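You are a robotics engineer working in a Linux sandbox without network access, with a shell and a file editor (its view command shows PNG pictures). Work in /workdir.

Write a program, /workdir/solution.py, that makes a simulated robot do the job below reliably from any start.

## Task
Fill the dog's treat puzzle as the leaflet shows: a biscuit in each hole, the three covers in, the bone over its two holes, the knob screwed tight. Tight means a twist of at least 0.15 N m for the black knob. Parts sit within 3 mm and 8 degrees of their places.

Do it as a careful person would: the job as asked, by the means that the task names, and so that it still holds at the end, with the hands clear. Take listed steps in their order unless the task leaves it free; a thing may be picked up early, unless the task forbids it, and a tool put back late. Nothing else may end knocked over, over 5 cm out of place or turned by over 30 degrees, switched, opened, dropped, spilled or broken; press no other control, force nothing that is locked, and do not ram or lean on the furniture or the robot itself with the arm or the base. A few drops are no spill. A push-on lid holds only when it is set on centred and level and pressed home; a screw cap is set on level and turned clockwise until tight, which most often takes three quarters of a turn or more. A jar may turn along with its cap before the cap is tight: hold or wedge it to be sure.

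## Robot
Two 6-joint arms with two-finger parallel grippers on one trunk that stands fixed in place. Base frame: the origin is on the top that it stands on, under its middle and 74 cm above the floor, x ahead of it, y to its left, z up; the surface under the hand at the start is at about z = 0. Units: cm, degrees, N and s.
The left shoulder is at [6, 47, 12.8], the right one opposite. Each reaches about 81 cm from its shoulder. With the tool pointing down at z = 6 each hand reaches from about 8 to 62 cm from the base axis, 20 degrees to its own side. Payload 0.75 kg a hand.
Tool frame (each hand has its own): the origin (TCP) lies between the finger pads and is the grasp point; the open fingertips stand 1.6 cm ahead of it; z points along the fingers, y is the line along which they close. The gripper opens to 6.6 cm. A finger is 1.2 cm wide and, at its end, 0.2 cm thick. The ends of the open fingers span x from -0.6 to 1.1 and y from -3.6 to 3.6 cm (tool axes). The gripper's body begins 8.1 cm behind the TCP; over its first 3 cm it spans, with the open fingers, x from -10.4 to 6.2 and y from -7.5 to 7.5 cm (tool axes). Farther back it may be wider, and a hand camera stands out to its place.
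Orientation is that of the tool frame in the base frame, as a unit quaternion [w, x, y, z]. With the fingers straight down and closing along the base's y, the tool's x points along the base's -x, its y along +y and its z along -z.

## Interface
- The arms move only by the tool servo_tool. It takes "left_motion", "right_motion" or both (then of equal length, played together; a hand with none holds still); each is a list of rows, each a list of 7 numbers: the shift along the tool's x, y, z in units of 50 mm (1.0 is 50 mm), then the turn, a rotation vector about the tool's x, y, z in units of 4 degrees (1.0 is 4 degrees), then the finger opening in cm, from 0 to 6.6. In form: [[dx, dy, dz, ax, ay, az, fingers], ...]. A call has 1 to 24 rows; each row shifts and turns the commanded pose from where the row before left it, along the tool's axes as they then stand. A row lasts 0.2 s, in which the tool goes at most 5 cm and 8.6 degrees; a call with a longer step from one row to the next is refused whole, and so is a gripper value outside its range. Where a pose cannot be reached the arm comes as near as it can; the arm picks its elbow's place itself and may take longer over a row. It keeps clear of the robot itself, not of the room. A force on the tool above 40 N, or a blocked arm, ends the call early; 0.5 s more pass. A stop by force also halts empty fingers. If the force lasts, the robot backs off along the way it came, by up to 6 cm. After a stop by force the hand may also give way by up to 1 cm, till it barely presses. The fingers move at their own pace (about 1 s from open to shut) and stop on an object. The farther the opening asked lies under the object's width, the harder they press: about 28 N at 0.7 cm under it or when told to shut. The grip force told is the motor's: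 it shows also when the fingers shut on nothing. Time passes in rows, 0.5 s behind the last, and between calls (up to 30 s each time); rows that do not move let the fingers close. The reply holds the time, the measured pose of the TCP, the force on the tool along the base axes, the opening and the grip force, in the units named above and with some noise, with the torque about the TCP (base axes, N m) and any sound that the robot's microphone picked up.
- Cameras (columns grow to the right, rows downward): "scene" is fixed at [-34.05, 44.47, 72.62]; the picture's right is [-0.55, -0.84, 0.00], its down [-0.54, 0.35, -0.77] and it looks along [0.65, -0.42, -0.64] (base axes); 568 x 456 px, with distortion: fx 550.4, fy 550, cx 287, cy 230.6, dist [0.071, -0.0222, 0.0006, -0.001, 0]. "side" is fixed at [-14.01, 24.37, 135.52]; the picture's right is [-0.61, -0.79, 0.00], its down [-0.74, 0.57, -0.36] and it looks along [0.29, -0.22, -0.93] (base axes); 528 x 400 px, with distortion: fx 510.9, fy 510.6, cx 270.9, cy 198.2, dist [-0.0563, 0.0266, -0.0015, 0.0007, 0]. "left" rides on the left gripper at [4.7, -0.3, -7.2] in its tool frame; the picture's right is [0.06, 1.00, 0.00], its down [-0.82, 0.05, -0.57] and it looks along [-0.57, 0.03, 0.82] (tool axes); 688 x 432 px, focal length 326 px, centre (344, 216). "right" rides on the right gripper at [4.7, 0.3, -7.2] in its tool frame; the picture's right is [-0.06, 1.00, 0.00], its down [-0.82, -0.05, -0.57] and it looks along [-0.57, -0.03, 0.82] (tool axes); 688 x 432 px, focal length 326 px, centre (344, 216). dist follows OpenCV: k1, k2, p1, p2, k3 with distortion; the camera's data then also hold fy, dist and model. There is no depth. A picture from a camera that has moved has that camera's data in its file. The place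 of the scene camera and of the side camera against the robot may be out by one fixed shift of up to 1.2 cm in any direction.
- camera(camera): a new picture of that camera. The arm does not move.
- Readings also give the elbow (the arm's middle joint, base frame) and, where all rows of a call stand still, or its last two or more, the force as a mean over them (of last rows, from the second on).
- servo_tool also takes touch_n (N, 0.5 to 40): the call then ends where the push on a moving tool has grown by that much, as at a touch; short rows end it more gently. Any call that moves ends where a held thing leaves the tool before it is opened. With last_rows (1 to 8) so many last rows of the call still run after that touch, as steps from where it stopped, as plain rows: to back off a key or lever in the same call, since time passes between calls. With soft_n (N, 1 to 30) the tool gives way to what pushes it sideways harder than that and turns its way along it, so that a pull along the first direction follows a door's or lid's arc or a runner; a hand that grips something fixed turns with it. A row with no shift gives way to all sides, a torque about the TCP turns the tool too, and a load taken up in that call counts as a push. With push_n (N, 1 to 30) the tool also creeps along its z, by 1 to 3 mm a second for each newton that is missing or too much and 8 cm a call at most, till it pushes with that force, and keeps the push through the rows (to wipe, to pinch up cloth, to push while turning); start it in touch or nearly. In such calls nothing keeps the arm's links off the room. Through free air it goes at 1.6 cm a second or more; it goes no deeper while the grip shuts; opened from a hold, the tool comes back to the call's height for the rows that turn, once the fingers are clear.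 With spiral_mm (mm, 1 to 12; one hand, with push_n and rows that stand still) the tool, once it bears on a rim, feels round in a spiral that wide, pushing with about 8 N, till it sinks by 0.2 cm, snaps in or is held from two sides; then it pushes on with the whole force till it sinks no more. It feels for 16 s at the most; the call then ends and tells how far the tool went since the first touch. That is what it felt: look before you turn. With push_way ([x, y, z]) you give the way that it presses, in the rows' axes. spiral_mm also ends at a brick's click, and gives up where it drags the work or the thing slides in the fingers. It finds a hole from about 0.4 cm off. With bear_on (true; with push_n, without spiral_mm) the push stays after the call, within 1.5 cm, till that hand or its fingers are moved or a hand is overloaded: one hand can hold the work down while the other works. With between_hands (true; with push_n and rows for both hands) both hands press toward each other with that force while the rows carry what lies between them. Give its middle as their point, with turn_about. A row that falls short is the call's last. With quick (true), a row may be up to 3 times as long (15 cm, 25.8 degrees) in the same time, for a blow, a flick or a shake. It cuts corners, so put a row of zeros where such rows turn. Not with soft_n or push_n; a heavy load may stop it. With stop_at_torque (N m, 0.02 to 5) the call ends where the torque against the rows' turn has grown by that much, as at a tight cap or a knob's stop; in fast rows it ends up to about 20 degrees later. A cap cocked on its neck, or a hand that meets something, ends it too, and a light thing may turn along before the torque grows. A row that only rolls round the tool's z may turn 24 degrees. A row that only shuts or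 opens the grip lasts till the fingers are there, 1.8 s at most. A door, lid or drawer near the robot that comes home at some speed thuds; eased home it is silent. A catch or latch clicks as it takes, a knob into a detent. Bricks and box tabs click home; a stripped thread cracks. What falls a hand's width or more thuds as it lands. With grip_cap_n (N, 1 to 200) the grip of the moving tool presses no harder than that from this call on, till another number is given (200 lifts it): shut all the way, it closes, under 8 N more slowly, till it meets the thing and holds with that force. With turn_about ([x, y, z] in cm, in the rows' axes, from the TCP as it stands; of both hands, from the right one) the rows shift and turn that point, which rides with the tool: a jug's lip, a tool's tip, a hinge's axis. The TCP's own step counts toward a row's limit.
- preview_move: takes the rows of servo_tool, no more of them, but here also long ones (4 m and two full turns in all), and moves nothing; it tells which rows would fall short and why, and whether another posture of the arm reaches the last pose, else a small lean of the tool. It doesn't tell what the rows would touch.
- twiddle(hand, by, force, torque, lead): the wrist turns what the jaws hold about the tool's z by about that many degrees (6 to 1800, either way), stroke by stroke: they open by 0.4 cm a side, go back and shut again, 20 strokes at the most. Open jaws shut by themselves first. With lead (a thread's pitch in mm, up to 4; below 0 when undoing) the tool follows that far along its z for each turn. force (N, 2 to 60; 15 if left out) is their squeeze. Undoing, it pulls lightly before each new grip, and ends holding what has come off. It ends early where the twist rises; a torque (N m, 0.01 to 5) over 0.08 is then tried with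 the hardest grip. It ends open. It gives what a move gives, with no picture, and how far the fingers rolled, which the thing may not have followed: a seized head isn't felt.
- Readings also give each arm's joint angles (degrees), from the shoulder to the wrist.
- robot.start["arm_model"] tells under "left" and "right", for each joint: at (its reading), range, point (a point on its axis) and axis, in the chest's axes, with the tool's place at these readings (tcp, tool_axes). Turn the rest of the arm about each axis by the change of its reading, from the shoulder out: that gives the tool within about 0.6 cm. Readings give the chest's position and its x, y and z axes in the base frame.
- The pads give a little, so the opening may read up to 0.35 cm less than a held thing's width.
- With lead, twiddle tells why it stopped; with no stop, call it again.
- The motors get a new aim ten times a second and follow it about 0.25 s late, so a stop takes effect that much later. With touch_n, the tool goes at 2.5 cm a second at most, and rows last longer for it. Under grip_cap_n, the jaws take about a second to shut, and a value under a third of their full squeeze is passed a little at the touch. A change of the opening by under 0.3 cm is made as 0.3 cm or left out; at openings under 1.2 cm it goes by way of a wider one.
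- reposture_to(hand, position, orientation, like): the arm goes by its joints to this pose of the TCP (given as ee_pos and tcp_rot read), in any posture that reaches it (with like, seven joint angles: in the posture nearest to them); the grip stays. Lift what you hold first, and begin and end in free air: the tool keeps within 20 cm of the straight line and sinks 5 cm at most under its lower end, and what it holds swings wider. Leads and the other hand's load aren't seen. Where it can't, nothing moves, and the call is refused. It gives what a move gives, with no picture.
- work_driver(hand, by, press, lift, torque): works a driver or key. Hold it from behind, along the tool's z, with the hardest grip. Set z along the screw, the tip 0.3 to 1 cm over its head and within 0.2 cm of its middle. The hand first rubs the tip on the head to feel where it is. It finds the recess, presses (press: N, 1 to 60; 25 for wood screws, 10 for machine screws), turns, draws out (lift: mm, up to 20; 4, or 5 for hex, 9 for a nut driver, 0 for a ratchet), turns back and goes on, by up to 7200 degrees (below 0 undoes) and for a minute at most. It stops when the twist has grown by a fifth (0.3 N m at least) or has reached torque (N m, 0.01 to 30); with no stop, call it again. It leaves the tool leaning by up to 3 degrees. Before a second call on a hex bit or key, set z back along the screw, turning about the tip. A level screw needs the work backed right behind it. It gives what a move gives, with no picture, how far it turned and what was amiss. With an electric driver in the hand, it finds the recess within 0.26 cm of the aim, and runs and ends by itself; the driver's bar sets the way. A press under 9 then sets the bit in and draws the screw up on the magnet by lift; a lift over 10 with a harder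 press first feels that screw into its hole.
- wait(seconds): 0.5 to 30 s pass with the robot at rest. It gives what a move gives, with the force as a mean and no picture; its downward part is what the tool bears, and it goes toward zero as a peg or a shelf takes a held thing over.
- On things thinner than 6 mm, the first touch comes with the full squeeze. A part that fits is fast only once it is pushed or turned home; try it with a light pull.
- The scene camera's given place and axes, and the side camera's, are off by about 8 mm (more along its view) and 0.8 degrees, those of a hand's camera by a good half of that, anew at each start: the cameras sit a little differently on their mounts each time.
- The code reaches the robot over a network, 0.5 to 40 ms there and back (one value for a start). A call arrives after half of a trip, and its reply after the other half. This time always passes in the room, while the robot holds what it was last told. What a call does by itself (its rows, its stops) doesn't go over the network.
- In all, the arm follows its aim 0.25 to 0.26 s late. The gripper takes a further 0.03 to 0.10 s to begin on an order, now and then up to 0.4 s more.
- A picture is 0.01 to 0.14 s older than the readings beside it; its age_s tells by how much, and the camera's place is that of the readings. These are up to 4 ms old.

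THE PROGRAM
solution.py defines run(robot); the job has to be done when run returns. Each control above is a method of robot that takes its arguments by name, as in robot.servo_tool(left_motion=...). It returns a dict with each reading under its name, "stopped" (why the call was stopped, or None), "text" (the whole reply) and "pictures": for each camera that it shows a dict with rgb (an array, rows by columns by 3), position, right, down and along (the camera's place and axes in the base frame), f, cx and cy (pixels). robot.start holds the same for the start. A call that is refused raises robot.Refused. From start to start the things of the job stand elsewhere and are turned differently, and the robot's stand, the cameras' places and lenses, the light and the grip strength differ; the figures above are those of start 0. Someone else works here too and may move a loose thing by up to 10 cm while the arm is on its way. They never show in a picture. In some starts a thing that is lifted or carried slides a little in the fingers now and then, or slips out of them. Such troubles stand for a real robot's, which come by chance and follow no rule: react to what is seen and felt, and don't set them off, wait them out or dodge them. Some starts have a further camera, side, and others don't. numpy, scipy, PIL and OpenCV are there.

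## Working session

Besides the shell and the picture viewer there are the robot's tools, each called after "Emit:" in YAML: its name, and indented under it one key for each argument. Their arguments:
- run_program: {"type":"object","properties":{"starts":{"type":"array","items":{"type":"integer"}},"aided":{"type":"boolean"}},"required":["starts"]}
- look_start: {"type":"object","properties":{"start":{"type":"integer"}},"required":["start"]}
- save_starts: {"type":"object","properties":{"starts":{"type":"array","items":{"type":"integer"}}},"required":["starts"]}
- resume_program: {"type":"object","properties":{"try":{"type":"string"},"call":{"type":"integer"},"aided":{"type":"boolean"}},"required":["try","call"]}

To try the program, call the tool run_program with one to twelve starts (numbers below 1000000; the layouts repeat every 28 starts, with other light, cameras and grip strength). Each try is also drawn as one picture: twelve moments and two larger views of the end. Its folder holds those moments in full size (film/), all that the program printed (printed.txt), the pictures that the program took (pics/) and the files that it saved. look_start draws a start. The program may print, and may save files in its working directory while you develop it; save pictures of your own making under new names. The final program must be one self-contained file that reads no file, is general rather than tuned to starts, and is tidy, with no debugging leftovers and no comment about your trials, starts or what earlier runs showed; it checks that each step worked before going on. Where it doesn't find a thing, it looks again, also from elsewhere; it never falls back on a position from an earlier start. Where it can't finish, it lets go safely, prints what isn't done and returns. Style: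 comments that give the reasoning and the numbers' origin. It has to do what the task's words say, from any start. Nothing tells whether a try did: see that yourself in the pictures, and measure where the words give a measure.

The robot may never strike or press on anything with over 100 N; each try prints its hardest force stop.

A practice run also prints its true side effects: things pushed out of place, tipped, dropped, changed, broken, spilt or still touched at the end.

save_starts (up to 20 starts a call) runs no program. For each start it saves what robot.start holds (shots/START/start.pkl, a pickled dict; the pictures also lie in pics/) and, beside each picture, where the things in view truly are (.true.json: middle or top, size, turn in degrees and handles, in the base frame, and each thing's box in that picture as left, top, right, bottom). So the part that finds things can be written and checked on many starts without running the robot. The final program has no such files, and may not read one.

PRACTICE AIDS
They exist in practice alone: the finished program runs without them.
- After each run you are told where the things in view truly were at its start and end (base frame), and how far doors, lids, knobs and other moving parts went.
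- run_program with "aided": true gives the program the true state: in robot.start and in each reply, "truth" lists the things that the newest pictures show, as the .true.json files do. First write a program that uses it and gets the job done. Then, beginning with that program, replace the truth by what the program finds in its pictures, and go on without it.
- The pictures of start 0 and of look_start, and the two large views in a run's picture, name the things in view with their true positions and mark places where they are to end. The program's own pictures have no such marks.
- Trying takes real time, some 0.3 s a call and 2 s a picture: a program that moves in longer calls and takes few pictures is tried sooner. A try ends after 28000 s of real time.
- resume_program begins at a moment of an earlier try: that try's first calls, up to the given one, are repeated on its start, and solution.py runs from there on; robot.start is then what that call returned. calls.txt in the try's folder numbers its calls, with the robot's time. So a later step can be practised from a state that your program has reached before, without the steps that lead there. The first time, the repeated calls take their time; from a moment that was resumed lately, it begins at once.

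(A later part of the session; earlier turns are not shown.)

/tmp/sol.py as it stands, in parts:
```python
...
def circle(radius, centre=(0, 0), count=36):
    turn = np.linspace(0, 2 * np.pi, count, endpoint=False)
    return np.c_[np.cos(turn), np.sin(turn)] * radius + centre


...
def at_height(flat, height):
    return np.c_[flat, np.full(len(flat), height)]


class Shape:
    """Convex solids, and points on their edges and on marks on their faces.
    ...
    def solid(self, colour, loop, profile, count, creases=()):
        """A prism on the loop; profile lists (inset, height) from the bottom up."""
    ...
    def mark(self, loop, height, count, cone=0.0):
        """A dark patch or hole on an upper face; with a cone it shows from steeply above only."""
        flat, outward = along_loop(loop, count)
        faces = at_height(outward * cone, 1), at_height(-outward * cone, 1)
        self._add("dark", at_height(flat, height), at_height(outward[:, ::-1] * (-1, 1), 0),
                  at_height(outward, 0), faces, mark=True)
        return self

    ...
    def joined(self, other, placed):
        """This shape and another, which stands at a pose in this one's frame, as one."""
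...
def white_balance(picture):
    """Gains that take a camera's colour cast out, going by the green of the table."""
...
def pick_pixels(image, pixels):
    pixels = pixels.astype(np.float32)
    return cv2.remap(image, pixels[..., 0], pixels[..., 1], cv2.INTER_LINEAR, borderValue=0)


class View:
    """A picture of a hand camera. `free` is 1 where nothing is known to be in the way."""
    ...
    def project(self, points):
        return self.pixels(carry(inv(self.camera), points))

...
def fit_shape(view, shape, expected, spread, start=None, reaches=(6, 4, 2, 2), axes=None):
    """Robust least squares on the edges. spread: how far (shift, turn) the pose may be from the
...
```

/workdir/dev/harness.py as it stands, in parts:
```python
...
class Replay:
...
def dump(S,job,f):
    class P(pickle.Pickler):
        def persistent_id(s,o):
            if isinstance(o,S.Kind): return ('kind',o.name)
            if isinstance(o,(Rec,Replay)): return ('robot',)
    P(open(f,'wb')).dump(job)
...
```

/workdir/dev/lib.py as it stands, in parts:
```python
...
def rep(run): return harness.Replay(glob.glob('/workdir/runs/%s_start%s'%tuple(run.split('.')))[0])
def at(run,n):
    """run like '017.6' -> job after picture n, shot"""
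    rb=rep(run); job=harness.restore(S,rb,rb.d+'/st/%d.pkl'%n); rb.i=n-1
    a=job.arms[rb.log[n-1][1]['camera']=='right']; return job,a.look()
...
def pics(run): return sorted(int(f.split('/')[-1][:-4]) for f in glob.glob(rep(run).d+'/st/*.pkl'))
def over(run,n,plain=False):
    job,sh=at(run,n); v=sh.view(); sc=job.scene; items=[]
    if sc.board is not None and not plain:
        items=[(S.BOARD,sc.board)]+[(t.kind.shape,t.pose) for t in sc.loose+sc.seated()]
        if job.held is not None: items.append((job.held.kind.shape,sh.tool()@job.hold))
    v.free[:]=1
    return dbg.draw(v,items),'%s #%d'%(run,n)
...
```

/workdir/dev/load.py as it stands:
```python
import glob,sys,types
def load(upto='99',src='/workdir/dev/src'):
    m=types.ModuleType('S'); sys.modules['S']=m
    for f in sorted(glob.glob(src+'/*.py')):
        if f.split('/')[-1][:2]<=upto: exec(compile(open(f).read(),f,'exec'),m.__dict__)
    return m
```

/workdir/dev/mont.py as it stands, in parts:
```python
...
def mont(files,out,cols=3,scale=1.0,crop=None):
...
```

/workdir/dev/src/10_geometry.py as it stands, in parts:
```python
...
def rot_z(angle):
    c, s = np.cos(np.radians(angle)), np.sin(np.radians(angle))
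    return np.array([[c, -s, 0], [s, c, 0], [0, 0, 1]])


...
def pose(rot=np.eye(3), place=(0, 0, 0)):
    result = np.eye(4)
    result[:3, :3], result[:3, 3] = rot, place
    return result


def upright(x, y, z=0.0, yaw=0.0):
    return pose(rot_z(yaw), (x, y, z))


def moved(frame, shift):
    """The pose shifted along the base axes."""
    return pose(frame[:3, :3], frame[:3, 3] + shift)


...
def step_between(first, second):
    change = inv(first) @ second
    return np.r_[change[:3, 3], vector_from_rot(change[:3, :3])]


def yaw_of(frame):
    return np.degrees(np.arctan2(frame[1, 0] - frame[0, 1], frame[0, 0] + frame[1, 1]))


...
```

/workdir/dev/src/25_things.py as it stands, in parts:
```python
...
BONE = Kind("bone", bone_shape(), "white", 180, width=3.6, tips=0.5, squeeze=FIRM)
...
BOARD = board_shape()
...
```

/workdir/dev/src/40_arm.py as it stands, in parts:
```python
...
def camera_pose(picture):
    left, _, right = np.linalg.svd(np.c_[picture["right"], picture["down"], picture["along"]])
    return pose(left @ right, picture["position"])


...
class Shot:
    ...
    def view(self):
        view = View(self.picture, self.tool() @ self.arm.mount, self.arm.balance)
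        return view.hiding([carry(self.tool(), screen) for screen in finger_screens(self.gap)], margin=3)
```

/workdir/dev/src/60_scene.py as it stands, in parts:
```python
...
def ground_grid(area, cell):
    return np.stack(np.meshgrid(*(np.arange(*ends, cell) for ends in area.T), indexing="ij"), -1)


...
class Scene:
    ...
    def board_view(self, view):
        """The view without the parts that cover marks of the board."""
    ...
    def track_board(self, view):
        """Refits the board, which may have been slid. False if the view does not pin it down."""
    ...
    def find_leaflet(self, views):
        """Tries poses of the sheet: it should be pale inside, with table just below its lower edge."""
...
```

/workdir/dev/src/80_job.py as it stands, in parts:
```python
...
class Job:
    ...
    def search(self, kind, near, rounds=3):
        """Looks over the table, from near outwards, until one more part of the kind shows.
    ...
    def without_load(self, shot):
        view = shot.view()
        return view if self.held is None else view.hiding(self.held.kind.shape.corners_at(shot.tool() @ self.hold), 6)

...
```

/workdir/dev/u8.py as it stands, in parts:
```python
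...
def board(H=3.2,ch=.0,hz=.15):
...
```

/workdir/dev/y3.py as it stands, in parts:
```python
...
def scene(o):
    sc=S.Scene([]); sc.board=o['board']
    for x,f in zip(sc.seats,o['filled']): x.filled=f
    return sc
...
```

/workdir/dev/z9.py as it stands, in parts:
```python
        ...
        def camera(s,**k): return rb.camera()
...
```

```bash
cd /workdir
cd dev; cat > a2.py <<'E'
import pickle,glob,json,numpy as np
np.set_printoptions(precision=1,suppress=True,linewidth=200)
R=[];L=[];C=[]
for d in sorted(glob.glob('/workdir/shots/*'),key=lambda d:int(d.split('/')[-1])):
    s=pickle.load(open(d+'/start.pkl','rb')); n=int(d.split('/')[-1])
    for side in('left','right'):
        R.append([n,side=='left',*s[side+'_ee_pos'],*np.delete(s[side+'_joint angles'],2)])
    t=json.load(open(d+'/pics/000_side.true.json')) if 'side' in s['pictures'] else None
    C.append([n,*s['pictures']['scene']['position']])
    if n==0: print(str(t)[:700])
R=np.array(R); print(R[R[:,1]==1].min(0),R[R[:,1]==1].max(0),R[R[:,1]==0].min(0),R[R[:,1]==0].max(0),sep='\n')
print(R[np.argsort(R[:,7])[:14]])
C=np.array(C); print(C.min(0),C.max(0))
E
python a2.py
```

```text
{'time_s': 0.0, 'things': [{'name': 'treat puzzle board', 'centre': [32.6, 2.9, 3.2], 'size': [29.0, 19.0, 6.4], 'yaw': -102.0, 'tilt': 0, 'foot_top_z': [0.0, 6.4], 'box': [178, 160, 290, 259]}, {'name': 'round dog biscuit', 'centre': [52.0, 29.5, 0.8], 'size': [2.4, 2.4, 1.5], 'yaw': -111.0, 'tilt': 0, 'foot_top_z': [0.0, 1.5], 'box': [111, 207, 121, 217]}, {'name': 'round dog biscuit', 'centre': [13.4, 14.2, 0.8], 'size': [2.4, 2.4, 1.5], 'yaw': -65.0, 'tilt': 0, 'foot_top_z': [0.0, 1.5], 'box': [235, 283, 244, 292]}, {'name': 'round dog biscuit', 'centre': [18.0, 32.0, 0.8], 'size': [2.4, 2.4, 1.5], 'yaw': 168.0, 'tilt':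 0, 'foot_top_z': [0.0, 1.5], 'box': [170, 309, 180, 319]}, {'name': 
[  0.    1.   27.8   0.5  20.2  -0.4 -15.6  11.2  -0.1  85.4  -0.4]
[257.    1.   39.6  47.2  35.2  63.9  50.5  99.5   0.2 119.8  63.3]
[  0.    0.   26.9 -47.   20.2   0.1 -24.7  43.3  -0.1  85.5  -0.3]
[257.    0.   41.4  -5.8  35.2  61.7  31.  108.6   0.2 114.4  61.2]
[[ 95.    1.   35.2   3.   21.6  56.5  50.5  11.2   0.  119.8  56.1]
 [ 13.    1.   35.1   3.2  22.1  56.3  47.2  16.6   0.1 117.4  55.8]
 [ 31.    1.   35.1   3.4  21.9  56.3  45.6  20.2   0.1 115.7  55.9]
 [217.    1.   34.9   4.1  22.   56.   40.9  28.9   0.  111.7  55.5]
 [237.    1.   28.8   0.5  22.   63.9  40.7  29.1   0.1 111.5  63.3]
 [255.    1.   28.7   3.1  25.6  62.6  35.6  31.1   0.1 114.6  62.2]
 [235.    1.   35.    4.5  21.9  55.8  38.9  32.6   0.  109.9  55.4]
 [229.    1.   35.    4.7  21.9  55.6  38.1  34.2   0.1 109.1  55.2]
 [ 33.    1.   28.6   4.3  26.5  62.1  32.5  34.8   0.1 114.1  61.8]
 [207.    1.   28.7   1.3  22.   63.5  36.9  36.2   0.  108.3  63.1]
 [257.    1.   34.9   5.1  21.9  55.4  36.6  36.9   0.1 108.   55. ]
 [ 32.    1.   28.7   1.5  22.   63.5  36.4  37.    0.1 108.   63. ]
 [226.    1.   34.8   5.2  22.   55.4  36.2  37.4   0.1 107.8  54.9]
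 [  4.    1.   28.7   1.6  22.   63.4  36.   37.8   0.1 107.6  62.9]]
[  0.  -86.7 -57.8  62.8] [257.   72.2 146.3 141.7]
```

```bash
cd /workdir/dev; cat > a3.py <<'E'
import pickle,glob,json,numpy as np,cv2,time,sys
from load import load
S=load(); np.set_printoptions(precision=1,suppress=True,linewidth=200)
def fixed_view(p):
    K=np.array([[p['f'],0,p['cx']],[0,p.get('fy',p['f']),p['cy']],[0,0,1]])
    q=dict(p,rgb=cv2.undistort(p['rgb'],K,np.array(p.get('dist',[0]*5),float)))
    return S.View(q,S.camera_pose(p),S.white_balance(p))
def starts():
    for d in sorted(glob.glob('/workdir/shots/*'),key=lambda d:int(d.split('/')[-1])):
        s=pickle.load(open(d+'/start.pkl','rb')); n=int(d.split('/')[-1])
        t=[x for f in glob.glob(d+'/pics/*.true.json') for x in json.load(open(f))['things'] if x['name']=='leaflet'][0]
        yaw=t['yaw']+90; yield n,s,S.upright(*t['centre'][:2],0,yaw)@S.upright(-9.65,0)
if __name__=='__main__':
    E=[]
    for n,s,T in starts():
        sc=S.Scene([]); t=time.time(); sc.find_leaflet([fixed_view(s['pictures']['scene'])])
        e=S.step_between(T,sc.leaflet)[[0,1,5]] if sc.leaflet is not None else np.full(3,99.)
        E.append(e)
        if (abs(e)>(2.5,3,6)).any(): print(n,e,np.array(s['pictures']['scene']['position']),'side' in s['pictures'])
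    E=np.array(E); print(np.median(E,0),time.time()-t)
E
OMP_NUM_THREADS=1 python a3.py
```

```text
1 [  7.9 -34.2  38. ] [16.3 85.5 63.4] True
5 [-1.4  8.3 -2. ] [-19.7  79.4 107. ] True
6 [  6.8 -30.4  23. ] [ 33.6 135.5 122.1] TrueTraceback (most recent call last):
  File "/workdir/dev/a3.py", line 15, in <module>
    for n,s,T in starts():
                 ~~~~~~^^
  File "/workdir/dev/a3.py", line 11, in starts
    t=[x for f in glob.glob(d+'/pics/*.true.json') for x in json.load(open(f))['things'] if x['name']=='leaflet'][0]
      ~~~~~~~~~~~~~~~~~~~~~~~~~~~~~~~~~~~~~~~~~~~~~~~~~~~~~~~~~~~~~~~~~~~~~~~~~~~~~~~~~~~~~~~~~~~~~~~~~~~~~~~~~~~^^^
IndexError: list index out of range
```

```bash
cd /workdir/dev; cat > a4.py <<'E'
import pickle,glob,json,numpy as np,cv2,time,sys,harness
from a3 import S,fixed_view
from numpy.linalg import norm
YAWS=np.arange(-40,41,4.); XS=np.arange(30,70,1.); YS=np.arange(-70,70.1,1.)
def votes(view,neg=2.0):
    ground=S.at_height(S.ground_grid(np.array([[24,-55],[70,55]]),1.0).reshape(-1,2),0)
    px=view.project(ground)[None]
    w=S.pick_pixels((view.maps['white']-neg*view.maps['table'])*view.free,px)[0]
    keep=abs(w)>0.2; ground,w=ground[keep],w[keep]
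    V=np.zeros((len(YAWS),len(XS),len(YS)-1))
    for i,yaw in enumerate(YAWS):
        R=S.rot_z(yaw); eye=view.camera[:3,3]@R; g=ground@R; ray=eye-g
        k=13.5/26.5
        share=(XS[:,None]-g[:,0])/(ray[:,0]-k*ray[:,2])
        h=share*ray[:,2]; y=g[:,1]+share*ray[:,1]
        hit=(share>0)&(share<1)&(h<26.5)
        H=np.histogram2d(np.broadcast_to(XS[:,None],y.shape)[hit],y[hit],[np.r_[XS-.5,XS[-1]+.5],YS],weights=np.broadcast_to(w,y.shape)[hit])[0]
        V[i]=cv2.boxFilter(H,-1,(43,1),normalize=False,borderType=cv2.BORDER_CONSTANT)
    return V
def best(V):
    i,j,k=np.unravel_index(np.argmax(V),V.shape); return S.upright(0,0,0,YAWS[i])@S.upright(XS[j],YS[k]+.5),V.max()
def truthof(n):
    for m in range(n%28,300,28):
        for f in glob.glob('/workdir/shots/%d/pics/*.true.json'%m):
            for t in json.load(open(f))['things']:
                if t['name']=='leaflet': return S.upright(*t['centre'][:2],0,t['yaw']+90)@S.upright(-9.65,0)
def err(T,V): P,v=best(V); return np.r_[S.step_between(T,P)[[0,1,5]],v]
if __name__=='__main__':
  for d in sorted(glob.glob('/workdir/runs/02[67]_start*')):
    n=int(d.split('start')[1]); T=truthof(n)
    if T is None: continue
    def pic(f):
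        p=json.load(open(f[:-4]+'.json')); p['rgb']=cv2.imread(f)[...,::-1].copy(); return p
    fixed=[fixed_view(pic(f)) for f in glob.glob(d+'/pics/000_s*.png') if 'named' not in f]
    sc=fixed_view(pic(d+'/pics/000_scene.png'))
    hand=[]
    for f in sorted(glob.glob(d+'/pics/*.png')):
        if '000_' in f or len(hand)>=4: continue
        p=pic(f); v=S.View(p,S.camera_pose(p),S.white_balance(p)); v.free=(v.maps['black']<.5).astype(np.float32); hand.append(v)
    if not hand: continue
    t=time.time(); Vs=votes(sc); t=time.time()-t; Vh=[votes(v) for v in hand]
    print(n,'scene',err(T,Vs),'hand1',err(T,Vh[0]),'both',err(T,Vs+Vh[0]),'hand4',err(T,sum(Vh)))
  print(t)
E
OMP_NUM_THREADS=1 python a4.py
```

```text
42 scene [  1.7   3.4  -2.  801.7] hand1 [  1.8  -0.2   2.  602.3] both [   1.6    1.4   -2.  1314.4] hand4 [   2.3   -0.7    6.  1442. ]
44 scene [  2.   -2.2  -0.  506.8] hand1 [  0.    0.8  -0.  674. ] both [   1.9    0.3   -4.  1075.4] hand4 [   1.     0.8   -0.  1214.4]
48 scene [ -1.5   0.7  -3.  431.8] hand1 [  1.3  -2.5  -3.  280. ] both [  1.3  -2.5  -3.  606.6] hand4 [  1.3  -2.5  -3.  667.8]
51 scene [  1.2   5.6  -4.  487. ] hand1 [ -0.8   0.    4.  397.2] both [  0.8   0.4   0.  793.4] hand4 [ -1.2   1.4   0.  895.9]
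56 scene [  1.4   3.3   3.  431.6] hand1 [ -1.8   1.9  -1.  502.9] both [  1.5   2.3   3.  854.5] hand4 [  -0.8    0.8   -1.  1565.7]
57 scene [  2.9  -0.6  -2.  749. ] hand1 [ -0.2  -2.5  -2.  524.5] both [   1.9   -0.6   -2.  1142.1] hand4 [  -0.2   -2.5   -2.  1231.6]
58 scene [ -0.8   1.6  -0.  540.3] hand1 [ -2.8   0.6  -0.  463.1] both [ -0.8   1.6  -0.  939.4] hand4 [  -3.     0.1    4.  1029.2]
59 scene [  0.1  -1.7   2.  218.1] hand1 [ -1.    2.2   2.  348.6] both [  0.1  -0.7   2.  515.6] hand4 [  -1.     0.2    2.  1158.9]
60 scene [ -0.    3.9 -10.  453.2] hand1 [ -4.5   3.9   6.  574.6] both [ -1.3   3.6  -6.  915.1] hand4 [  -3.     3.7    2.  1342.7]
64 scene [  1.2   2.2  -2.  418.2] hand1 [  3.   -1.8  -2.  383. ] both [  2.2   2.2  -2.  743.6] hand4 [  3.   -1.8  -2.  604.3]
66 scene [ 11.   18.7 -41.  673.3] hand1 [ -2.7   3.   -1.  509.9] both [  -1.7    4.    -1.  1061.6] hand4 [  -1.8   -0.    -1.  1111.2]
101 scene [ -3.    0.4   1.  656.6] hand1 [  2.9  -0.1  -3.  414.5] both [  2.8  -1.1  -3.  931.1] hand4 [   3.     0.9   -3.  1092.3]
102 scene [  2.2   5.8  -7.  898.2] hand1 [ -1.2  -1.6   5.  505.3] both [   1.4   -1.     1.  1215. ] hand4 [  -1.2   -1.6    5.  1260.2]
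103 scene [ -0.2   0.6  -3.  497.5] hand1 [  0.9   3.5  -3.  308. ] both [  0.9   2.5  -3.  752.7] hand4 [  1.5   2.3   1.  356.4]
105 scene [ -1.5   2.5   1.  325.4] hand1 [ -0.5   1.5   1.  499.1] both [ -0.5   1.5   1.  799.6] hand4 [  -1.5    2.5    1.  1177.9]
106 scene [ -1.7  -2.6   1.  286.1] hand1 [ -0.6  -1.2   9.  403.1] both [ -0.3  -0.9   5.  612.3] hand4 [ -1.8   1.9  -3.  664.6]
89 scene [  2.    1.1  -2.  568.6] hand1 [ -2.1  -1.2   2.  474.6] both [  2.    1.1  -2.  895.7] hand4 [  -2.1   -0.2    2.  1147.8]
90 scene [ -0.3   0.8  -1.  292.8] hand1 [  0.9   0.1  -5.  441.7] both [  1.    1.1  -5.  698.6] hand4 [   1.8   -1.    -5.  1064.2]
93 scene [ -3.2  -1.2   0.  352.9] hand1 [  2.8   1.8   0.  357.3] both [  2.8   1.8   0.  550.3] hand4 [  2.8   2.8   0.  972.8]
96 scene [  2.8   5.8  -6.  721.6] hand1 [ -1.3  -1.3  10.  601.7] both [   2.7    0.4   -2.  1134.7] hand4 [  -1.7   -0.1    2.  1813.8]
97 scene [  0.4  -0.1   1.  606.9] hand1 [  2.2   0.4  -3.  425.6] both [  2.2   0.4  -3.  993.4] hand4 [   4.    -1.6    5.  1047.6]
99 scene [  1.1   0.7  -2.  274. ] hand1 [ -1.9  -1.5   2.  451.4] both [  1.1   0.7  -2.  544. ] hand4 [ -1.9  -1.5   2.  886.9]
0.06382465362548828
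```

```bash
cd /workdir/dev; cat > a5.py <<'E'
import lib,glob,numpy as np,a4,json
from lib import *
a4.S=S; np.set_printoptions(precision=1,suppress=True)
print({tuple(t['size']) for f in glob.glob('/workdir/shots/*/pics/*.true.json') for t in json.load(open(f))['things'] if t['name']=='leaflet'})
for d in sorted(glob.glob('/workdir/runs/02[48]_start*')):
    run=d.split('/')[-1].replace('_start','.'); n=int(run.split('.')[1]); T=a4.truthof(n); P=pics(run)
    if T is None or len(P)<25: continue
    job,_=at(run,P[22]); rb=rep(run); V=0; old=S.step_between(T,job.scene.leaflet)[[0,1,5]]
    for m in P[:17]:
        j,sh=at(run,m); sh.arm=job.arms[sh.arm.side=='right']; V=V+a4.votes(sh.view())
    print(run,'old',old,'new',a4.err(T,V))
E
OMP_NUM_THREADS=1 python a5.py
```

```text
{(42.0, 19.3, 26.5)}
024.11 old [ 0.4  0.5 -1. ] new [   0.3   -0.    -1.  3635. ]
024.12 old [0.6 0.  2. ] new [   0.4   -1.     2.  5420.6]
024.14 old [ 0.4 -5.1  2. ] new [   0.8   -0.3    2.  4853.3]
024.16 old [ 0.9  0.9 -0. ] new [   1.     0.8   -0.  4274.4]
024.18 old [ 0.3 -0.4  1. ] new [   0.3   -0.1    1.  3833.8]
024.19 old [ 0.6 -1.3  1. ] new [   0.7   -0.5   -3.  1894.1]
024.20 old [-0.6  0.1  1. ] new [  -0.1    0.4    1.  3369. ]
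024.22 old [ 0.3 -1.1  1. ] new [   0.3   -0.6    1.  3072.6]
024.23 old [-0.1 -0.5  0. ] new [   0.8   -0.6    0.  3819.5]
024.24 old [0.6 0.1 0. ] new [   1.3    0.2    0.  4217.4]
024.27 old [ 0.5 -1.6  2. ] new [   0.8   -0.    -2.  4378.2]
024.4 old [ 0.8  1.  -2. ] new [   0.6    0.1   -2.  4032. ]
028.103 old [ 0.6 -1.3  1. ] new [   0.7   -0.5   -3.  1710.9]
028.93 old [0.6 0.1 0. ] new [   0.8   -0.2    0.  3667.4]
028.97 old [-1.2 -3.2  1. ] new [  -0.9   -1.4   -3.  4419.9]
```

```bash
cd /workdir; ls runs/027_start93/pics/*.png | sed 's/.*\///' | tr '\n' ' '; echo; grep -v -E "^[0-9]+ [0-9.]+ s (servo_tool|camera)$" runs/027_start93/calls.txt | head; sed -n 255,330p runs/027_start93/calls.txt | awk '{printf "%s:%s%s ",$1,$2,substr($4,1,1)}'; echo; grep -n -A45 "plan_fetch knob" runs/028_start93/out.txt | cut -c1-190 | tail -48
```

```text
000_left.png 000_right.png 000_scene.png 000_side.png 005_left.png 008_left.png 010_left.png 014_left.png 016_left.png 019_left.png 021_left.png 024_left.png 026_left.png 030_right.png 033_right.png 035_right.png 038_right.png 040_right.png 043_right.png 045_right.png 048_right.png 050_right.png 054_left.png 056_left.png 066_left.png 071_left.png 079_left.png 081_left.png 083_left.png 092_left.png 097_left.png 104_left.png 106_left.png 108_left.png 118_left.png 121_left.png 131_left.png 134_left.png 137_left.png 146_left.png 149_left.png 160_left.png 163_right.png 166_right.png 177_right.png 183_right.png 190_right.png 193_right.png 195_right.png 202_right.png 208_right.png 221_right.png 223_right.png 225_right.png 232_right.png 236_right.png 251_right.png 254_right.png 256_right.png 263_right.png 267_right.png 279_right.png 282_left.png 284_left.png 292_left.png 295_left.png 316_left.png 319_right.png 323_left.png 325_left.png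 327_left.png 330_right.png 332_right.png 341_right.png 344_right.png 360_left.png 362_left.png 366_left.png 370_left.png 384_left.png 396_left.png 408_left.png 418_left.png 428_left.png 438_left.png 452_left.png 459_left.png 476_left.png 478_left.png 
255:329.8s 256:330.9s 257:332.3s 258:335.2s 259:335.2c 260:336.3s 261:337.2s 262:337.2c 263:338.3s 264:339.0s 265:339.7s 266:340.4s 267:341.1s 268:341.8s 269:342.5s 270:343.2s 271:343.9s 272:344.6s 273:345.4s 274:346.1s 275:346.8s 276:347.5s 277:348.2s 278:348.9s 279:350.0s 280:351.5s 281:352.8s 282:352.8c 283:357.1s 284:361.4s 285:361.4c 286:365.6s 287:369.5s 288:369.5c 289:371.8s 290:371.9c 291:375.0s 292:375.0c 293:379.6s 294:382.1s 295:382.1c 296:383.5s 297:383.6c 298:384.9s 299:385.6s 300:386.3s 301:387.6s 302:388.8s 303:390.1s 304:393.2s 305:393.2c 306:394.5s 307:395.2s 308:395.2c 309:396.7s 310:397.4s 311:398.2s 312:398.9s 313:399.6s 314:400.3s 315:402.6s 316:404.9s 317:406.0s 318:407.3s 319:408.8s 320:410.1s 321:415.0s 322:418.7s 323:418.8c 324:421.0s 325:421.0c 326:426.9s 327:428.4s 328:428.5c 329:429.8s 330:430.6s 
276-#340      locate_fallen knob [38.6   5.82  4.3 ] -> [37.31 6.17 5.68|1.2 33.0] cpu 0.4
277-#340    new knob [37.31 6.17 5.68|1.2 33.0]
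278:#340   plan_fetch knob -> (knob[37.31 6.17 5.68|1.2 33.0] move(1.2 left tilt 8 turn 30)[37.25 6.28 5.17|-84.5 0.3] True) cpu 0.1
279-#340 t437 take L knob[37.31 6.17 5.68|1.2 33.0] [0.10 0.00 2.62|0.0 172.0]
280-#342    sight L knob[37.31 6.17 5.68|1.2 33.0] 2.00 -> None 
281-#344    sight L knob[37.18 6.13 5.79|1.3 32.7] 0.80 -> None 
282-#346    settle [37.86  6.35  7.4 ] 0.15 0.30 [0.3  0.   1.39] -> True 2 calls miss [-0.07  0.04 -0.08]
283-#348    settle [37.86  6.35  6.9 ] 0.08 0.10 [0.3  0.   1.39] -> True 2 calls miss [ 0.01 -0.03  0.09]
284-#349    fingers 0 200 -> None gap 3.09
285-#351 t449 put_in L knob _
286-#351 t449  line_up L knob _
287-#353     measure_hold _ -> True hold [0.55 0.01 2.28] axis [-10.39   0.17 -56.35] at [37.07 6.55 8.91|-54.0 0.7] [([37.0, 6.8, 10.0], -90.0, 1)]
288-#353     track_board _ -> True [32.29 5.77 3.58|-84.6 0.2]
289-#355     settle [37.28  6.26  7.17] 0.10 0.20 [0.55 0.01 2.28] -> True 1 calls miss [-0.06 -0.07  0.01]
290-#356     measure_hold _ -> True hold [0.54 0.01 2.3 ] axis [-10.23   0.26 -56.38] at [37.35 6.31 7.14|-54.8 0.6] [([37.2, 6.5, 8.3], -90.0, 1)]
291-#356     track_board _ -> True [32.32 5.73 3.49|-84.5 0.1]
292-#358     settle [37.3   6.22  6.59] 0.06 0.12 [0.54 0.01 2.3 ] -> True 2 calls miss [ 0.04 -0.04  0.11]
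293-#360     lower L [37.3   6.21  5.77] -> True 2 calls miss [-0.05  0.03 -0.1 ] F [ 2.8 -4.1 -0.2]
294-#360    insert L knob _ -> True 
295-#362    fingers 4.20 -> None gap 4.19
296-#365     track_board _ -> True [32.27 5.75 3.51|-84.7 0.1]
297-#365     seat_miss _ knob -> fit[0.02 -0.04 -0.07|-0.0 0.2] s0.85 n79 
298-#365    check_seat _ knob -> True 
299-#365 t466 tighten 
300-#372    wind_back L [37.25 6.31 5.69|0.0 0.0] 107.46 0 -> [37.26 6.32 5.74|0.0 0.0] 
301-#376    settle [37.26  6.32  6.89] 0.10 0.15 [-0.    0.    1.39] -> True 4 calls miss [-0.03  0.02 -0.03]
302-#377    fingers 0 200 -> None gap 3.10
303-#380    fingers 4.80 -> None gap 4.80
304-#384    wind_back L [37.26 6.32 5.63|0.0 0.0] 107.46 0 -> [37.27 6.28 5.67|0.0 0.0] 
305-#386    settle [37.27  6.28  6.82] 0.10 0.15 [-0.    0.    1.39] -> True 2 calls miss [-0.04  0.04 -0.02]
306-#387    fingers 0 200 -> None gap 3.06
307-#390    fingers 4.80 -> None gap 4.77
308-#394    wind_back L [37.27 6.28 5.56|0.0 0.0] 107.46 0 -> [37.27 6.28 5.53|0.0 0.0] 
309-#397    settle [37.27  6.28  6.68] 0.10 0.15 [-0.    0.    1.39] -> True 3 calls miss [ 0.04 -0.09  0.04]
310-#398    fingers 0 200 -> None gap 3.07
311-#401    fingers 4.80 -> None gap 4.78
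312-#405    wind_back L [37.27 6.28 5.42|0.0 0.0] 107.46 0 -> [37.28 6.28 5.44|0.0 0.0] 
313-#407    settle [37.28  6.28  6.59] 0.10 0.15 [-0.    0.    1.39] -> True 2 calls miss [ 0.03 -0.02  0.1 ]
314-#408    fingers 0 200 -> None gap 3.09
315-#411    fingers 4.80 -> None gap 4.78
316-#415    wind_back L [37.28 6.28 5.33|0.0 0.0] 107.46 0 -> [37.26 6.29 5.33|0.0 0.0] 
317-#417    settle [37.26  6.29  6.48] 0.10 0.15 [-0.    0.    1.39] -> True 2 calls miss [ 0.06  0.07 -0.12]
318-#418    fingers 0 200 -> None gap 3.06
319-#421    fingers 4.80 -> None gap 4.75
320-#425    wind_back L [37.26 6.29 5.21|0.0 0.0] 107.46 0 -> [37.25 6.36 5.23|0.0 0.0] 
321-#427    settle [37.25  6.36  6.38] 0.10 0.15 [-0.    0.    1.39] -> True 2 calls miss [-0.03  0.02 -0.02]
322-#428    fingers 0 200 -> None gap 3.09
323-#431    fingers 4.80 -> None gap 4.78
```

```bash
cd /workdir; sed -n 245,276p runs/028_start93/out.txt | cut -c1-190; cd dev; python - <<'E'
from lib import *
d='/workdir/runs/027_start93/pics/'
ims=[d+f+'.png' for f in ('319_right','323_left','330_right','332_right','341_right','344_right')]
ims+= [over('028.93',n,True) for n in [p for p in pics('028.93') if 300<p<=325][-3:]]
mont(ims,'/workdir/view/m1.png',3,.65)
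E
```

```text
#304 t379 put_in R knob _
#304 t379  line_up R knob _
#306     measure_hold _ -> True hold [0.66 0.   2.5 ] axis [-15.82  -0.07 -55.07] at [37.20 6.39 7.55|5.4 2.3] [([37.1, 6.7, 8.5], 7.0, 2)]
#306     track_board _ -> True [32.29 5.77 3.51|-84.8 0.2]
#309     settle [37.26  6.22  7.13] 0.10 0.20 [0.66 0.   2.5 ] -> True 2 calls miss [ 0.03 -0.05 -0.03]
#310     measure_hold _ -> True hold [0.66 0.   2.5 ] axis [-15.79  -0.07 -55.08] at [37.23 6.27 7.16|5.5 1.1] [([37.2, 6.5, 8.2], 7.0, 2)]
#310     track_board _ -> True [32.26 5.93 3.45|-84.8 0.4]
#313     settle [37.22  6.4   6.57] 0.06 0.12 [0.66 0.   2.5 ] -> True 3 calls miss [ 0.02 -0.01  0.06]
#320     lower R [37.23  6.4   5.75] -> True 7 calls miss [-0.35 -0.31 -0.29] F [ -4.  -10.1   9.9]
#320    insert R knob _ -> True 
#322    fingers 4.20 -> None gap 4.16
#325     track_board _ -> True [32.32 5.76 3.46|-84.7 0.4]
#325     seat_miss _ knob -> fit[-0.03 0.31 -0.14|0.0 3.1] s0.33 n29 
#325    check_seat _ knob -> False 
#325 SETBACK in put_in: the knob does not sit right
knob: the knob does not sit right
#325 t404 find_lost 
#325 t404  search knob [37.58  6.7   6.04]
#328     track_board _ -> True [32.26 5.78 3.59|-84.7 0.1]
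#328 t414   examine knob [38.48  5.61  4.3 ] 0
#330      track_board _ -> True [32.29 5.84 3.58|-84.6 0.3]
#330      seat_miss _ knob -> fit[-0.01 0.33 0.16|-0.0 2.0] s0.27 n25 
#330      locate_fallen knob [38.55  6.32  4.3 ] -> None cpu 0.4
#332     track_board _ -> True [32.19 5.83 3.57|-84.8 0.3]
#332 t419   examine knob [42.22  9.15  0.8 ] 0
#334      track_board _ -> True [32.33 5.82 3.62|-84.7 0.1]
#334      locate_fallen knob [42.4   8.38  0.8 ] -> None cpu 0.3
#337     track_board _ -> True [32.25 5.71 3.47|-84.7 0.1]
#337 t429   examine knob [38.17  8.58  4.3 ] 0
#340      track_board _ -> True [32.28 5.80 3.54|-84.5 0.3]
#340      seat_miss _ knob -> fit[-0.10 0.39 -0.06|0.0 1.7] s0.28 n26 
#340      locate_fallen knob [38.6   5.82  4.3 ] -> [37.31 6.17 5.68|1.2 33.0] cpu 0.4
```

View /workdir/view/m1.png

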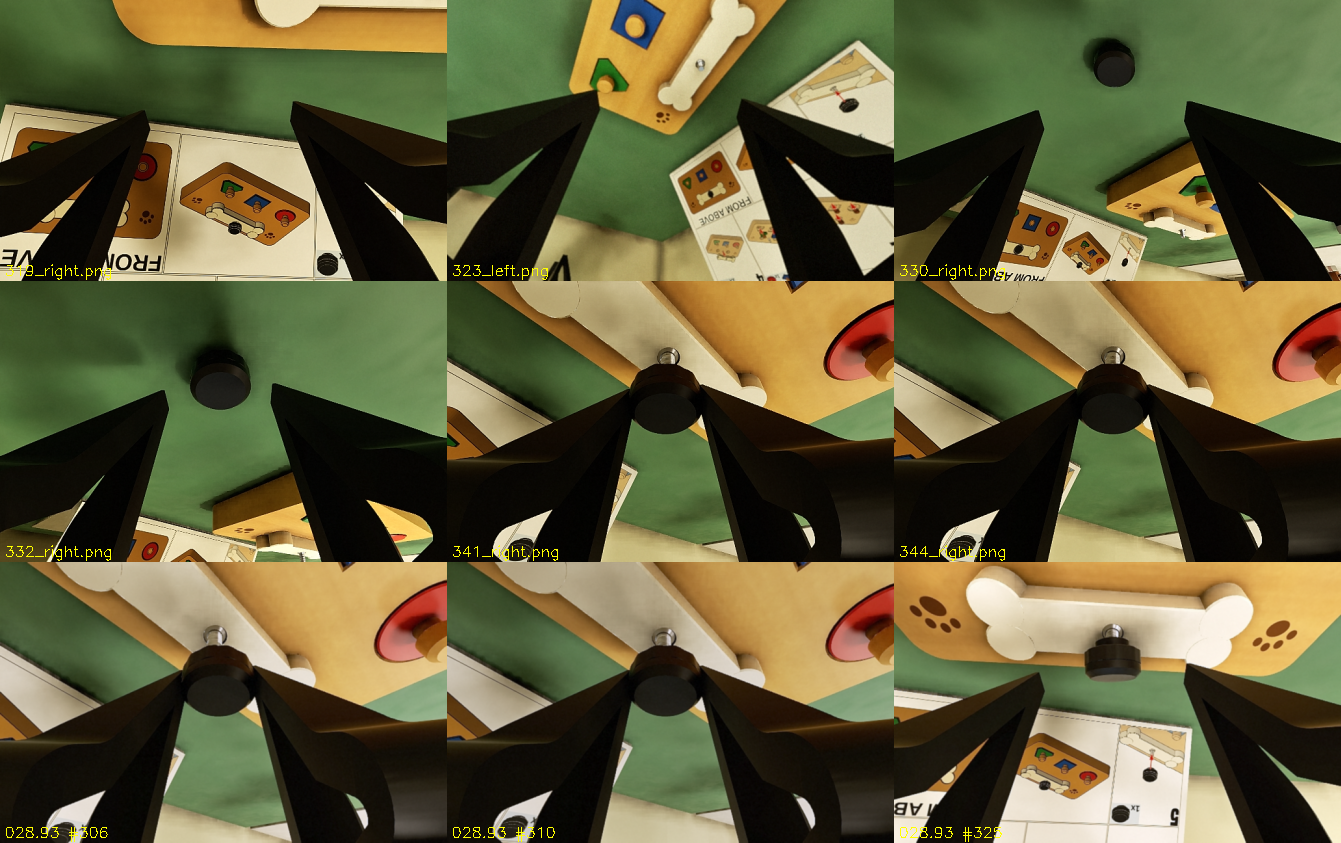

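```bash
cd /workdir; for f in runs/02[2348]_start*/out.txt; do awk -v f=$f '/put_in . /{k=$5" "$6} /lower .*->/{n=$0; sub(/.*-> /,"",n); split(n,a," "); if(a[2]>5) print f,k,substr(n,1,80)}' $f; done | grep -v start97 | cut -c6-130; grep -h "put_in . knob" runs/02[2348]_start*/out.txt | wc -l; cd dev; python - <<'E'
from lib import *
mont([over('028.93',n) for n in (306,310)],'/workdir/view/m1.png',2,1)
E
```

```text
024_start11/out.txt bone _ True 6 calls miss [-0.03 -0.2   0.01] F [  8.9 -15.6   0.8]
024_start16/out.txt bone _ True 6 calls miss [-0.07  0.17 -0.15] F [ 0.2 -1.6  2.7]
024_start19/out.txt bone _ True 6 calls miss [-0.05  0.1  -0.02] F [ 1.  -3.2  5.6]
024_start20/out.txt bone _ True 6 calls miss [-0.06  0.18 -0.04] F [-0.2 -2.3  8. ]
024_start22/out.txt bone _ True 6 calls miss [-0.07  0.02  0.01] F [  5.8 -11.6   6.9]
024_start23/out.txt bone _ True 7 calls miss [-0.05 -0.09 -0.11] F [-0.1  0.1  3.3]
024_start4/out.txt bone _ True 12 calls miss [-0.1   0.11 -0.  ] F [  6.4 -18.    2.4]
028_start103/out.txt bone _ True 6 calls miss [-0.03  0.07 -0.06] F [ 0.9 -2.9  3.7]
028_start93/out.txt knob _ True 7 calls miss [-0.35 -0.31 -0.29] F [ -4.  -10.1   9.9]
15
```

View /workdir/view/m1.png

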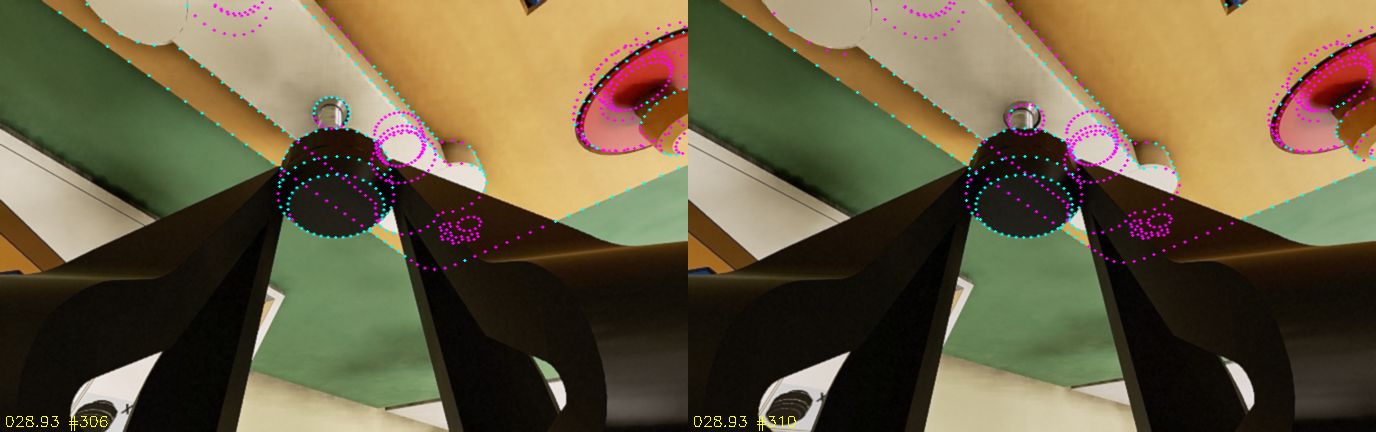

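```bash
cd /workdir/dev; cat > a6.py <<'E'
import lib,glob,re,numpy as np,pickle
from lib import *
np.set_printoptions(precision=2,suppress=True,linewidth=200)
def cases():
    for d in sorted(glob.glob('/workdir/runs/02[2348]_start*')):
        run=d.split('/')[-1].replace('_start','.'); on=False
        for l in open(d+'/out.txt'):
            if re.search(r'line_up . knob',l): on=True
            if 'insert' in l: on=False
            if on and 'measure_hold' in l: yield run,int(l[1:].split()[0])
if __name__=='__main__':
  out=[]
  for run,n in cases():
    job,sh=at(run,n); prev=[p for p in pics(run) if p<n][-1]; before=at(run,prev)[0].scene.board
    out.append((run,n,sh.picture,sh.view().camera,sh.arm.balance,job.without_load(sh).free>0,before,job.scene.board))
  pickle.dump(out,open('knobviews.pkl','wb')); print(len(out))
E
OMP_NUM_THREADS=1 python a6.py; cat > a7.py <<'E'
import pickle,numpy as np,sys
from load import load
S=load(); np.set_printoptions(precision=2,suppress=True,linewidth=200)
hole=S.Shape().solid(None,S.circle(.4,count=12),[(0,1.61),(0,2.9)],0).mark(S.circle(.63),1.6,40)
def data():
  for run,n,pic,cam,bal,free,before,after in pickle.load(open('knobviews.pkl','rb')):
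    v=S.View(pic,cam,bal); v.free=free.astype(np.float32); yield run,n,v,before,after
def holemiss(v,board):
    e=board@S.upright(*S.STUD); f=max((S.fit_shape(v,hole,e,[.3,.3,.001,.01,.01,.01],S.moved(e,d),(4,2,2)) for d in S.at_height(np.vstack([[0,0],S.circle(.15,count=6)]),0)),key=lambda f:f.count)
    return S.step_between(e,f.pose)[:2],f
if __name__=='__main__':
  for run,n,v,before,after in data():
    m,f=holemiss(v,after); sc=S.Scene([]); sc.board=before
    for s in sc.seats[:-1]: s.filled=True
    sc.track_board(v)
    print(run,n,'old',m,'n %d s %.2f'%(f.count,f.score),'z %.2f'%after[2,3],'now',holemiss(v,sc.board)[0])
E
OMP_NUM_THREADS=1 python a7.py
```

```text
31
024.11 309 old [0. 0.] n 0 s 0.00 z 3.67 now [0. 0.]
024.11 312 old [0. 0.] n 0 s 0.00 z 3.56 now [0. 0.]
024.12 359 old [-0.09  0.05] n 29 s 0.72 z 3.53 now [-0.09  0.05]
024.12 363 old [-0.02  0.03] n 29 s 0.72 z 3.44 now [-0.02  0.03]
024.12 366 old [-0.01  0.06] n 22 s 0.79 z 3.44 now [-0.01  0.06]
024.14 369 old [0.   0.05] n 18 s 0.86 z 3.64 now [0.   0.05]
024.14 373 old [0.02 0.06] n 24 s 0.89 z 3.72 now [0.02 0.06]
024.16 306 old [-0.03  0.01] n 18 s 0.82 z 3.62 now [-0.03  0.01]
024.16 309 old [-0.03  0.01] n 9 s 0.69 z 3.63 now [-0.03  0.01]
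024.18 372 old [-0. -0.] n 15 s 1.00 z 3.49 now [-0. -0.]
024.18 377 old [ 0. -0.] n 14 s 0.93 z 3.42 now [ 0. -0.]
024.19 385 old [-0. -0.] n 0 s 0.00 z 3.47 now [-0. -0.]
024.19 389 old [-0.  0.] n 0 s 0.00 z 3.48 now [-0.  0.]
024.20 407 old [0. 0.] n 0 s 0.00 z 3.56 now [0. 0.]
024.20 412 old [-0.  0.] n 0 s 0.00 z 3.52 now [-0.  0.]
024.22 331 old [0. 0.] n 0 s 0.00 z 3.51 now [0. 0.]
024.22 336 old [0. 0.] n 0 s 0.00 z 3.50 now [0. 0.]
024.23 338 old [-0.02  0.01] n 8 s 0.73 z 3.44 now [-0.02  0.01]
024.23 342 old [0. 0.] n 0 s 0.00 z 3.46 now [0. 0.]
024.24 396 old [ 0. -0.] n 0 s 0.00 z 3.50 now [ 0. -0.]
024.24 401 old [0. 0.] n 0 s 0.00 z 3.52 now [0. 0.]
024.27 345 old [0.05 0.01] n 8 s 0.89 z 3.49 now [0.05 0.01]
024.27 348 old [0.03 0.01] n 15 s 0.83 z 3.42 now [0.03 0.01]
024.4 344 old [0. 0.] n 0 s 0.00 z 3.44 now [0. 0.]
024.4 348 old [ 0. -0.] n 0 s 0.00 z 3.40 now [ 0. -0.]
028.103 383 old [ 0.03 -0.01] n 11 s 1.00 z 3.48 now [ 0.03 -0.01]
028.103 386 old [0. 0.] n 0 s 0.00 z 3.46 now [0. 0.]
028.93 306 old [0.01 0.  ] n 24 s 0.96 z 3.51 now [0.01 0.  ]
028.93 310 old [0.19 0.  ] n 18 s 0.78 z 3.45 now [0.19 0.  ]
028.93 353 old [-0.01 -0.  ] n 16 s 0.76 z 3.58 now [-0.01 -0.  ]
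028.93 356 old [-0. -0.] n 0 s 0.00 z 3.49 now [-0. -0.]
```

```bash
cd /workdir/dev; cat > a8.py <<'E'
from a7 import *
import time
for run,n,v,before,after in data():
    sc=S.Scene([]); sc.board=before
    for s in sc.seats[:-1]: s.filled=True
    marks=sc.board_view(v); e=S.upright(*before[:2,3],3.5,S.yaw_of(before)); R=[]
    for turn in np.arange(-9,9.1,1.5):
        sh=S.BOARD.joined(S.BONE.shape,S.upright(*S.STUD,0,turn))
        for k,re in enumerate(((10,6,4,2,2),(4,3,2,2))):
            f=S.fit_shape(marks,sh,e,[0.5,0.5,0.12,0.3,0.3,1.5],reaches=re); R.append((f.count,k,turn,f.score,*S.step_between(after@S.upright(*S.STUD),f.pose@S.upright(*S.STUD))[:3]))
    R=np.array(R); a,b=(R[R[:,1]==k][np.argmax(R[R[:,1]==k][:,0])] for k in (0,1))
    print(run,n,a[[0,2,3]],b[[0,2,3,4,5,6]], 'from before',S.step_between(before@S.upright(*S.STUD),after@S.upright(*S.STUD))[:3])
E
OMP_NUM_THREADS=1 python a8.py
```

```text
024.11 309 [59.    0.    0.75] [59.    0.    0.75  0.05  0.01 -0.02] from before [-0.04 -0.09  0.16]
024.11 312 [57.    1.5   0.72] [56.    1.5   0.69  0.03  0.01 -0.02] from before [ 0.06 -0.04 -0.12]
024.12 359 [70.    0.    0.69] [70.    0.    0.69 -0.1   0.03 -0.06] from before [ 0. -0.  0.]
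024.12 363 [76.    1.5   0.77] [74.   -1.5   0.71  0.05 -0.05  0.12] from before [-0.11  0.06 -0.05]
024.12 366 [68.    1.5   0.66] [69.    1.5   0.67  0.    0.01 -0.  ] from before [-0.  0.  0.]
024.14 369 [86.    0.    0.83] [86.    0.    0.83 -0.    0.   -0.  ] from before [-0.   -0.02  0.08]
024.14 373 [66.    0.    0.71] [67.    0.    0.73 -0.    0.01 -0.02] from before [ 0.02 -0.02  0.08]
024.16 306 [85.    0.    0.82] [81.    0.    0.77  0.02  0.04 -0.08] from before [0.03 0.01 0.05]
024.16 309 [81.    0.    0.83] [74.    0.    0.76  0.01  0.03 -0.08] from before [-0.01 -0.01  0.01]
024.18 372 [90.    0.    0.86] [90.    0.    0.86 -0.   -0.    0.  ] from before [-0.05 -0.02 -0.02]
024.18 377 [88.    0.    0.86] [91.    0.    0.89  0.01 -0.    0.02] from before [ 0.02 -0.04 -0.08]
024.19 385 [108.     1.5    0.82] [105.     1.5    0.81   0.08   0.     0.03] from before [-0.13 -0.01 -0.05]
024.19 389 [102.     0.     0.81] [102.     0.     0.81   0.01  -0.     0.01] from before [-0.07  0.05  0.01]
024.20 407 [77.    0.    0.85] [81.    0.    0.88 -0.01  0.   -0.  ] from before [ 0.06 -0.    0.05]
024.20 412 [73.    0.    0.85] [73.    0.    0.86 -0.    0.   -0.01] from before [-0.01 -0.02 -0.04]
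024.22 331 [150.    0.    0.8] [149.    0.    0.8   0.    0.    0. ] from before [-0.05 -0.02 -0.  ]
024.22 336 [151.     0.     0.79] [151.     0.     0.79   0.     0.     0.  ] from before [-0.    0.01 -0.01]
024.23 338 [84.    0.    0.85] [85.    0.    0.85 -0.   -0.    0.  ] from before [ 0.02 -0.01 -0.  ]
024.23 342 [71.    0.    0.85] [74.    0.    0.88 -0.    0.   -0.  ] from before [0.01 0.02 0.03]
024.24 396 [105.     1.5    0.89] [105.     1.5    0.89   0.    -0.    -0.  ] from before [ 0.06 -0.37  0.03]
024.24 401 [101.     0.     0.86] [101.     0.     0.86   0.     0.     0.  ] from before [-0.03 -0.03  0.04]
024.27 345 [153.     0.     0.86] [136.     0.     0.76  -0.02  -0.02   0.01] from before [-0.26  0.26  0.03]
024.27 348 [155.     0.     0.81] [156.     0.     0.81  -0.    -0.     0.  ] from before [ 0.02 -0.01 -0.07]
024.4 344 [146.    0.    0.9] [147.    0.    0.9  -0.    0.   -0. ] from before [ 0.02 -0.01 -0.05]
024.4 348 [134.     0.     0.89] [134.     0.     0.89  -0.     0.    -0.  ] from before [ 0.01 -0.01 -0.04]
028.103 383 [128.     0.     0.86] [129.     0.     0.87   0.    -0.     0.  ] from before [-0.05  0.02 -0.02]
028.103 386 [112.     0.     0.82] [112.     0.     0.82  -0.     0.    -0.  ] from before [-0.04  0.   -0.02]
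028.93 306 [81.    0.    0.87] [81.    0.    0.87  0.   -0.    0.  ] from before [ 0.07 -0.02 -0.02]
028.93 310 [71.    0.    0.76] [77.    0.    0.83  0.19 -0.01  0.02] from before [-0.16 -0.02 -0.06]
028.93 353 [76.    0.    0.83] [75.    0.    0.82 -0.   -0.   -0.  ] from before [ 0.04  0.   -0.  ]
028.93 356 [57.    0.    0.75] [58.    0.    0.76 -0.    0.   -0.  ] from before [ 0.03  0.03 -0.08]
```

```bash
cd /workdir; ls runs/027_start103/pics/*.png | sed 's/.*\///;s/.png//' | tr '\n' ' '; echo; grep -h -B1 "check_seat.*biscuit" runs/02[348]_start*/out.txt | grep seat_miss | sed 's/.*fit\[//;s/[]|]/ /g' | awk '{printf "%s/%s ", $5,$6}'
```

```text
000_left 000_right 000_scene 000_side 005_left 008_left 010_left 013_left 015_left 018_left 020_left 023_left 025_left 029_right 032_right 034_right 038_right 040_right 043_right 045_right 048_right 050_right 054_left 056_left 062_left 065_left 073_left 078_left 085_left 088_left 090_left 099_left 102_left 109_left 111_left 113_left 122_left 124_left 133_left 136_left 138_left 150_left 153_left 164_left 167_left 169_left 181_left 186_left 192_left 197_right 199_right 201_right 203_right 212_right 217_right 230_right 232_right 235_right 243_right 247_right 259_right 261_right 263_right 267_left 269_left 272_right 276_left 278_left 280_left 284_right 287_left 289_left 291_left 293_left 297_right 300_left 304_right 307_right 311_right 313_right 323_right 326_right 334_right 338_left 340_left 348_left 353_left 374_left 377_right 379_right 388_right 393_right 401_right 405_right 409_right 420_right 431_right 442_right 452_right 462_right 473_right 481_right 499_right 501_right 
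3.8/s0.95 2.4/s0.98 1.8/s0.90 2.1/s0.81 3.4/s0.55 2.9/s0.97 3.5/s0.97 3.5/s0.97 3.2/s0.88 1.9/s0.86 3.2/s0.97 3.6/s0.95 4.7/s0.95 3.4/s0.55 4.1/s0.78 0.0/s0.00 0.0/s0.00 2.8/s0.70 0.0/s0.00 2.8/s0.70 3.3/s0.98 3.8/s0.95 1.9/s0.98 3.3/s0.81 2.1/s0.84 4.3/s0.94 4.0/s0.94 2.8/s0.92 3.0/s0.89 1.7/s0.65 3.3/s0.95 4.4/s0.88 4.1/s0.92 2.3/s0.75 0.9/s0.61 3.4/s0.92 3.6/s0.94 4.5/s0.94 7.5/s0.75 3.3/s0.92 3.6/s0.91 2.3/s0.98 2.7/s0.92 2.4/s0.84 1.6/s0.73 1.3/s1.00 4.1/s0.94 3.9/s0.95 2.9/s0.95 3.9/s0.92 3.3/s0.95 3.2/s0.97 2.0/s0.98 4.1/s0.91 3.7/s0.86 1.1/s0.92 1.7/s0.79 2.3/s0.70 2.7/s0.83 0.7/s0.51 3.7/s0.92 3.7/s0.95 1.4/s0.94 3.3/s0.94 1.4/s0.65 2.6/s0.92 2.5/s0.95 2.7/s0.88 2.8/s0.72 3.9/s0.67 2.7/s0.94 3.8/s0.94 3.0/s0.94 0.2/s0.69 1.5/s0.83 
```

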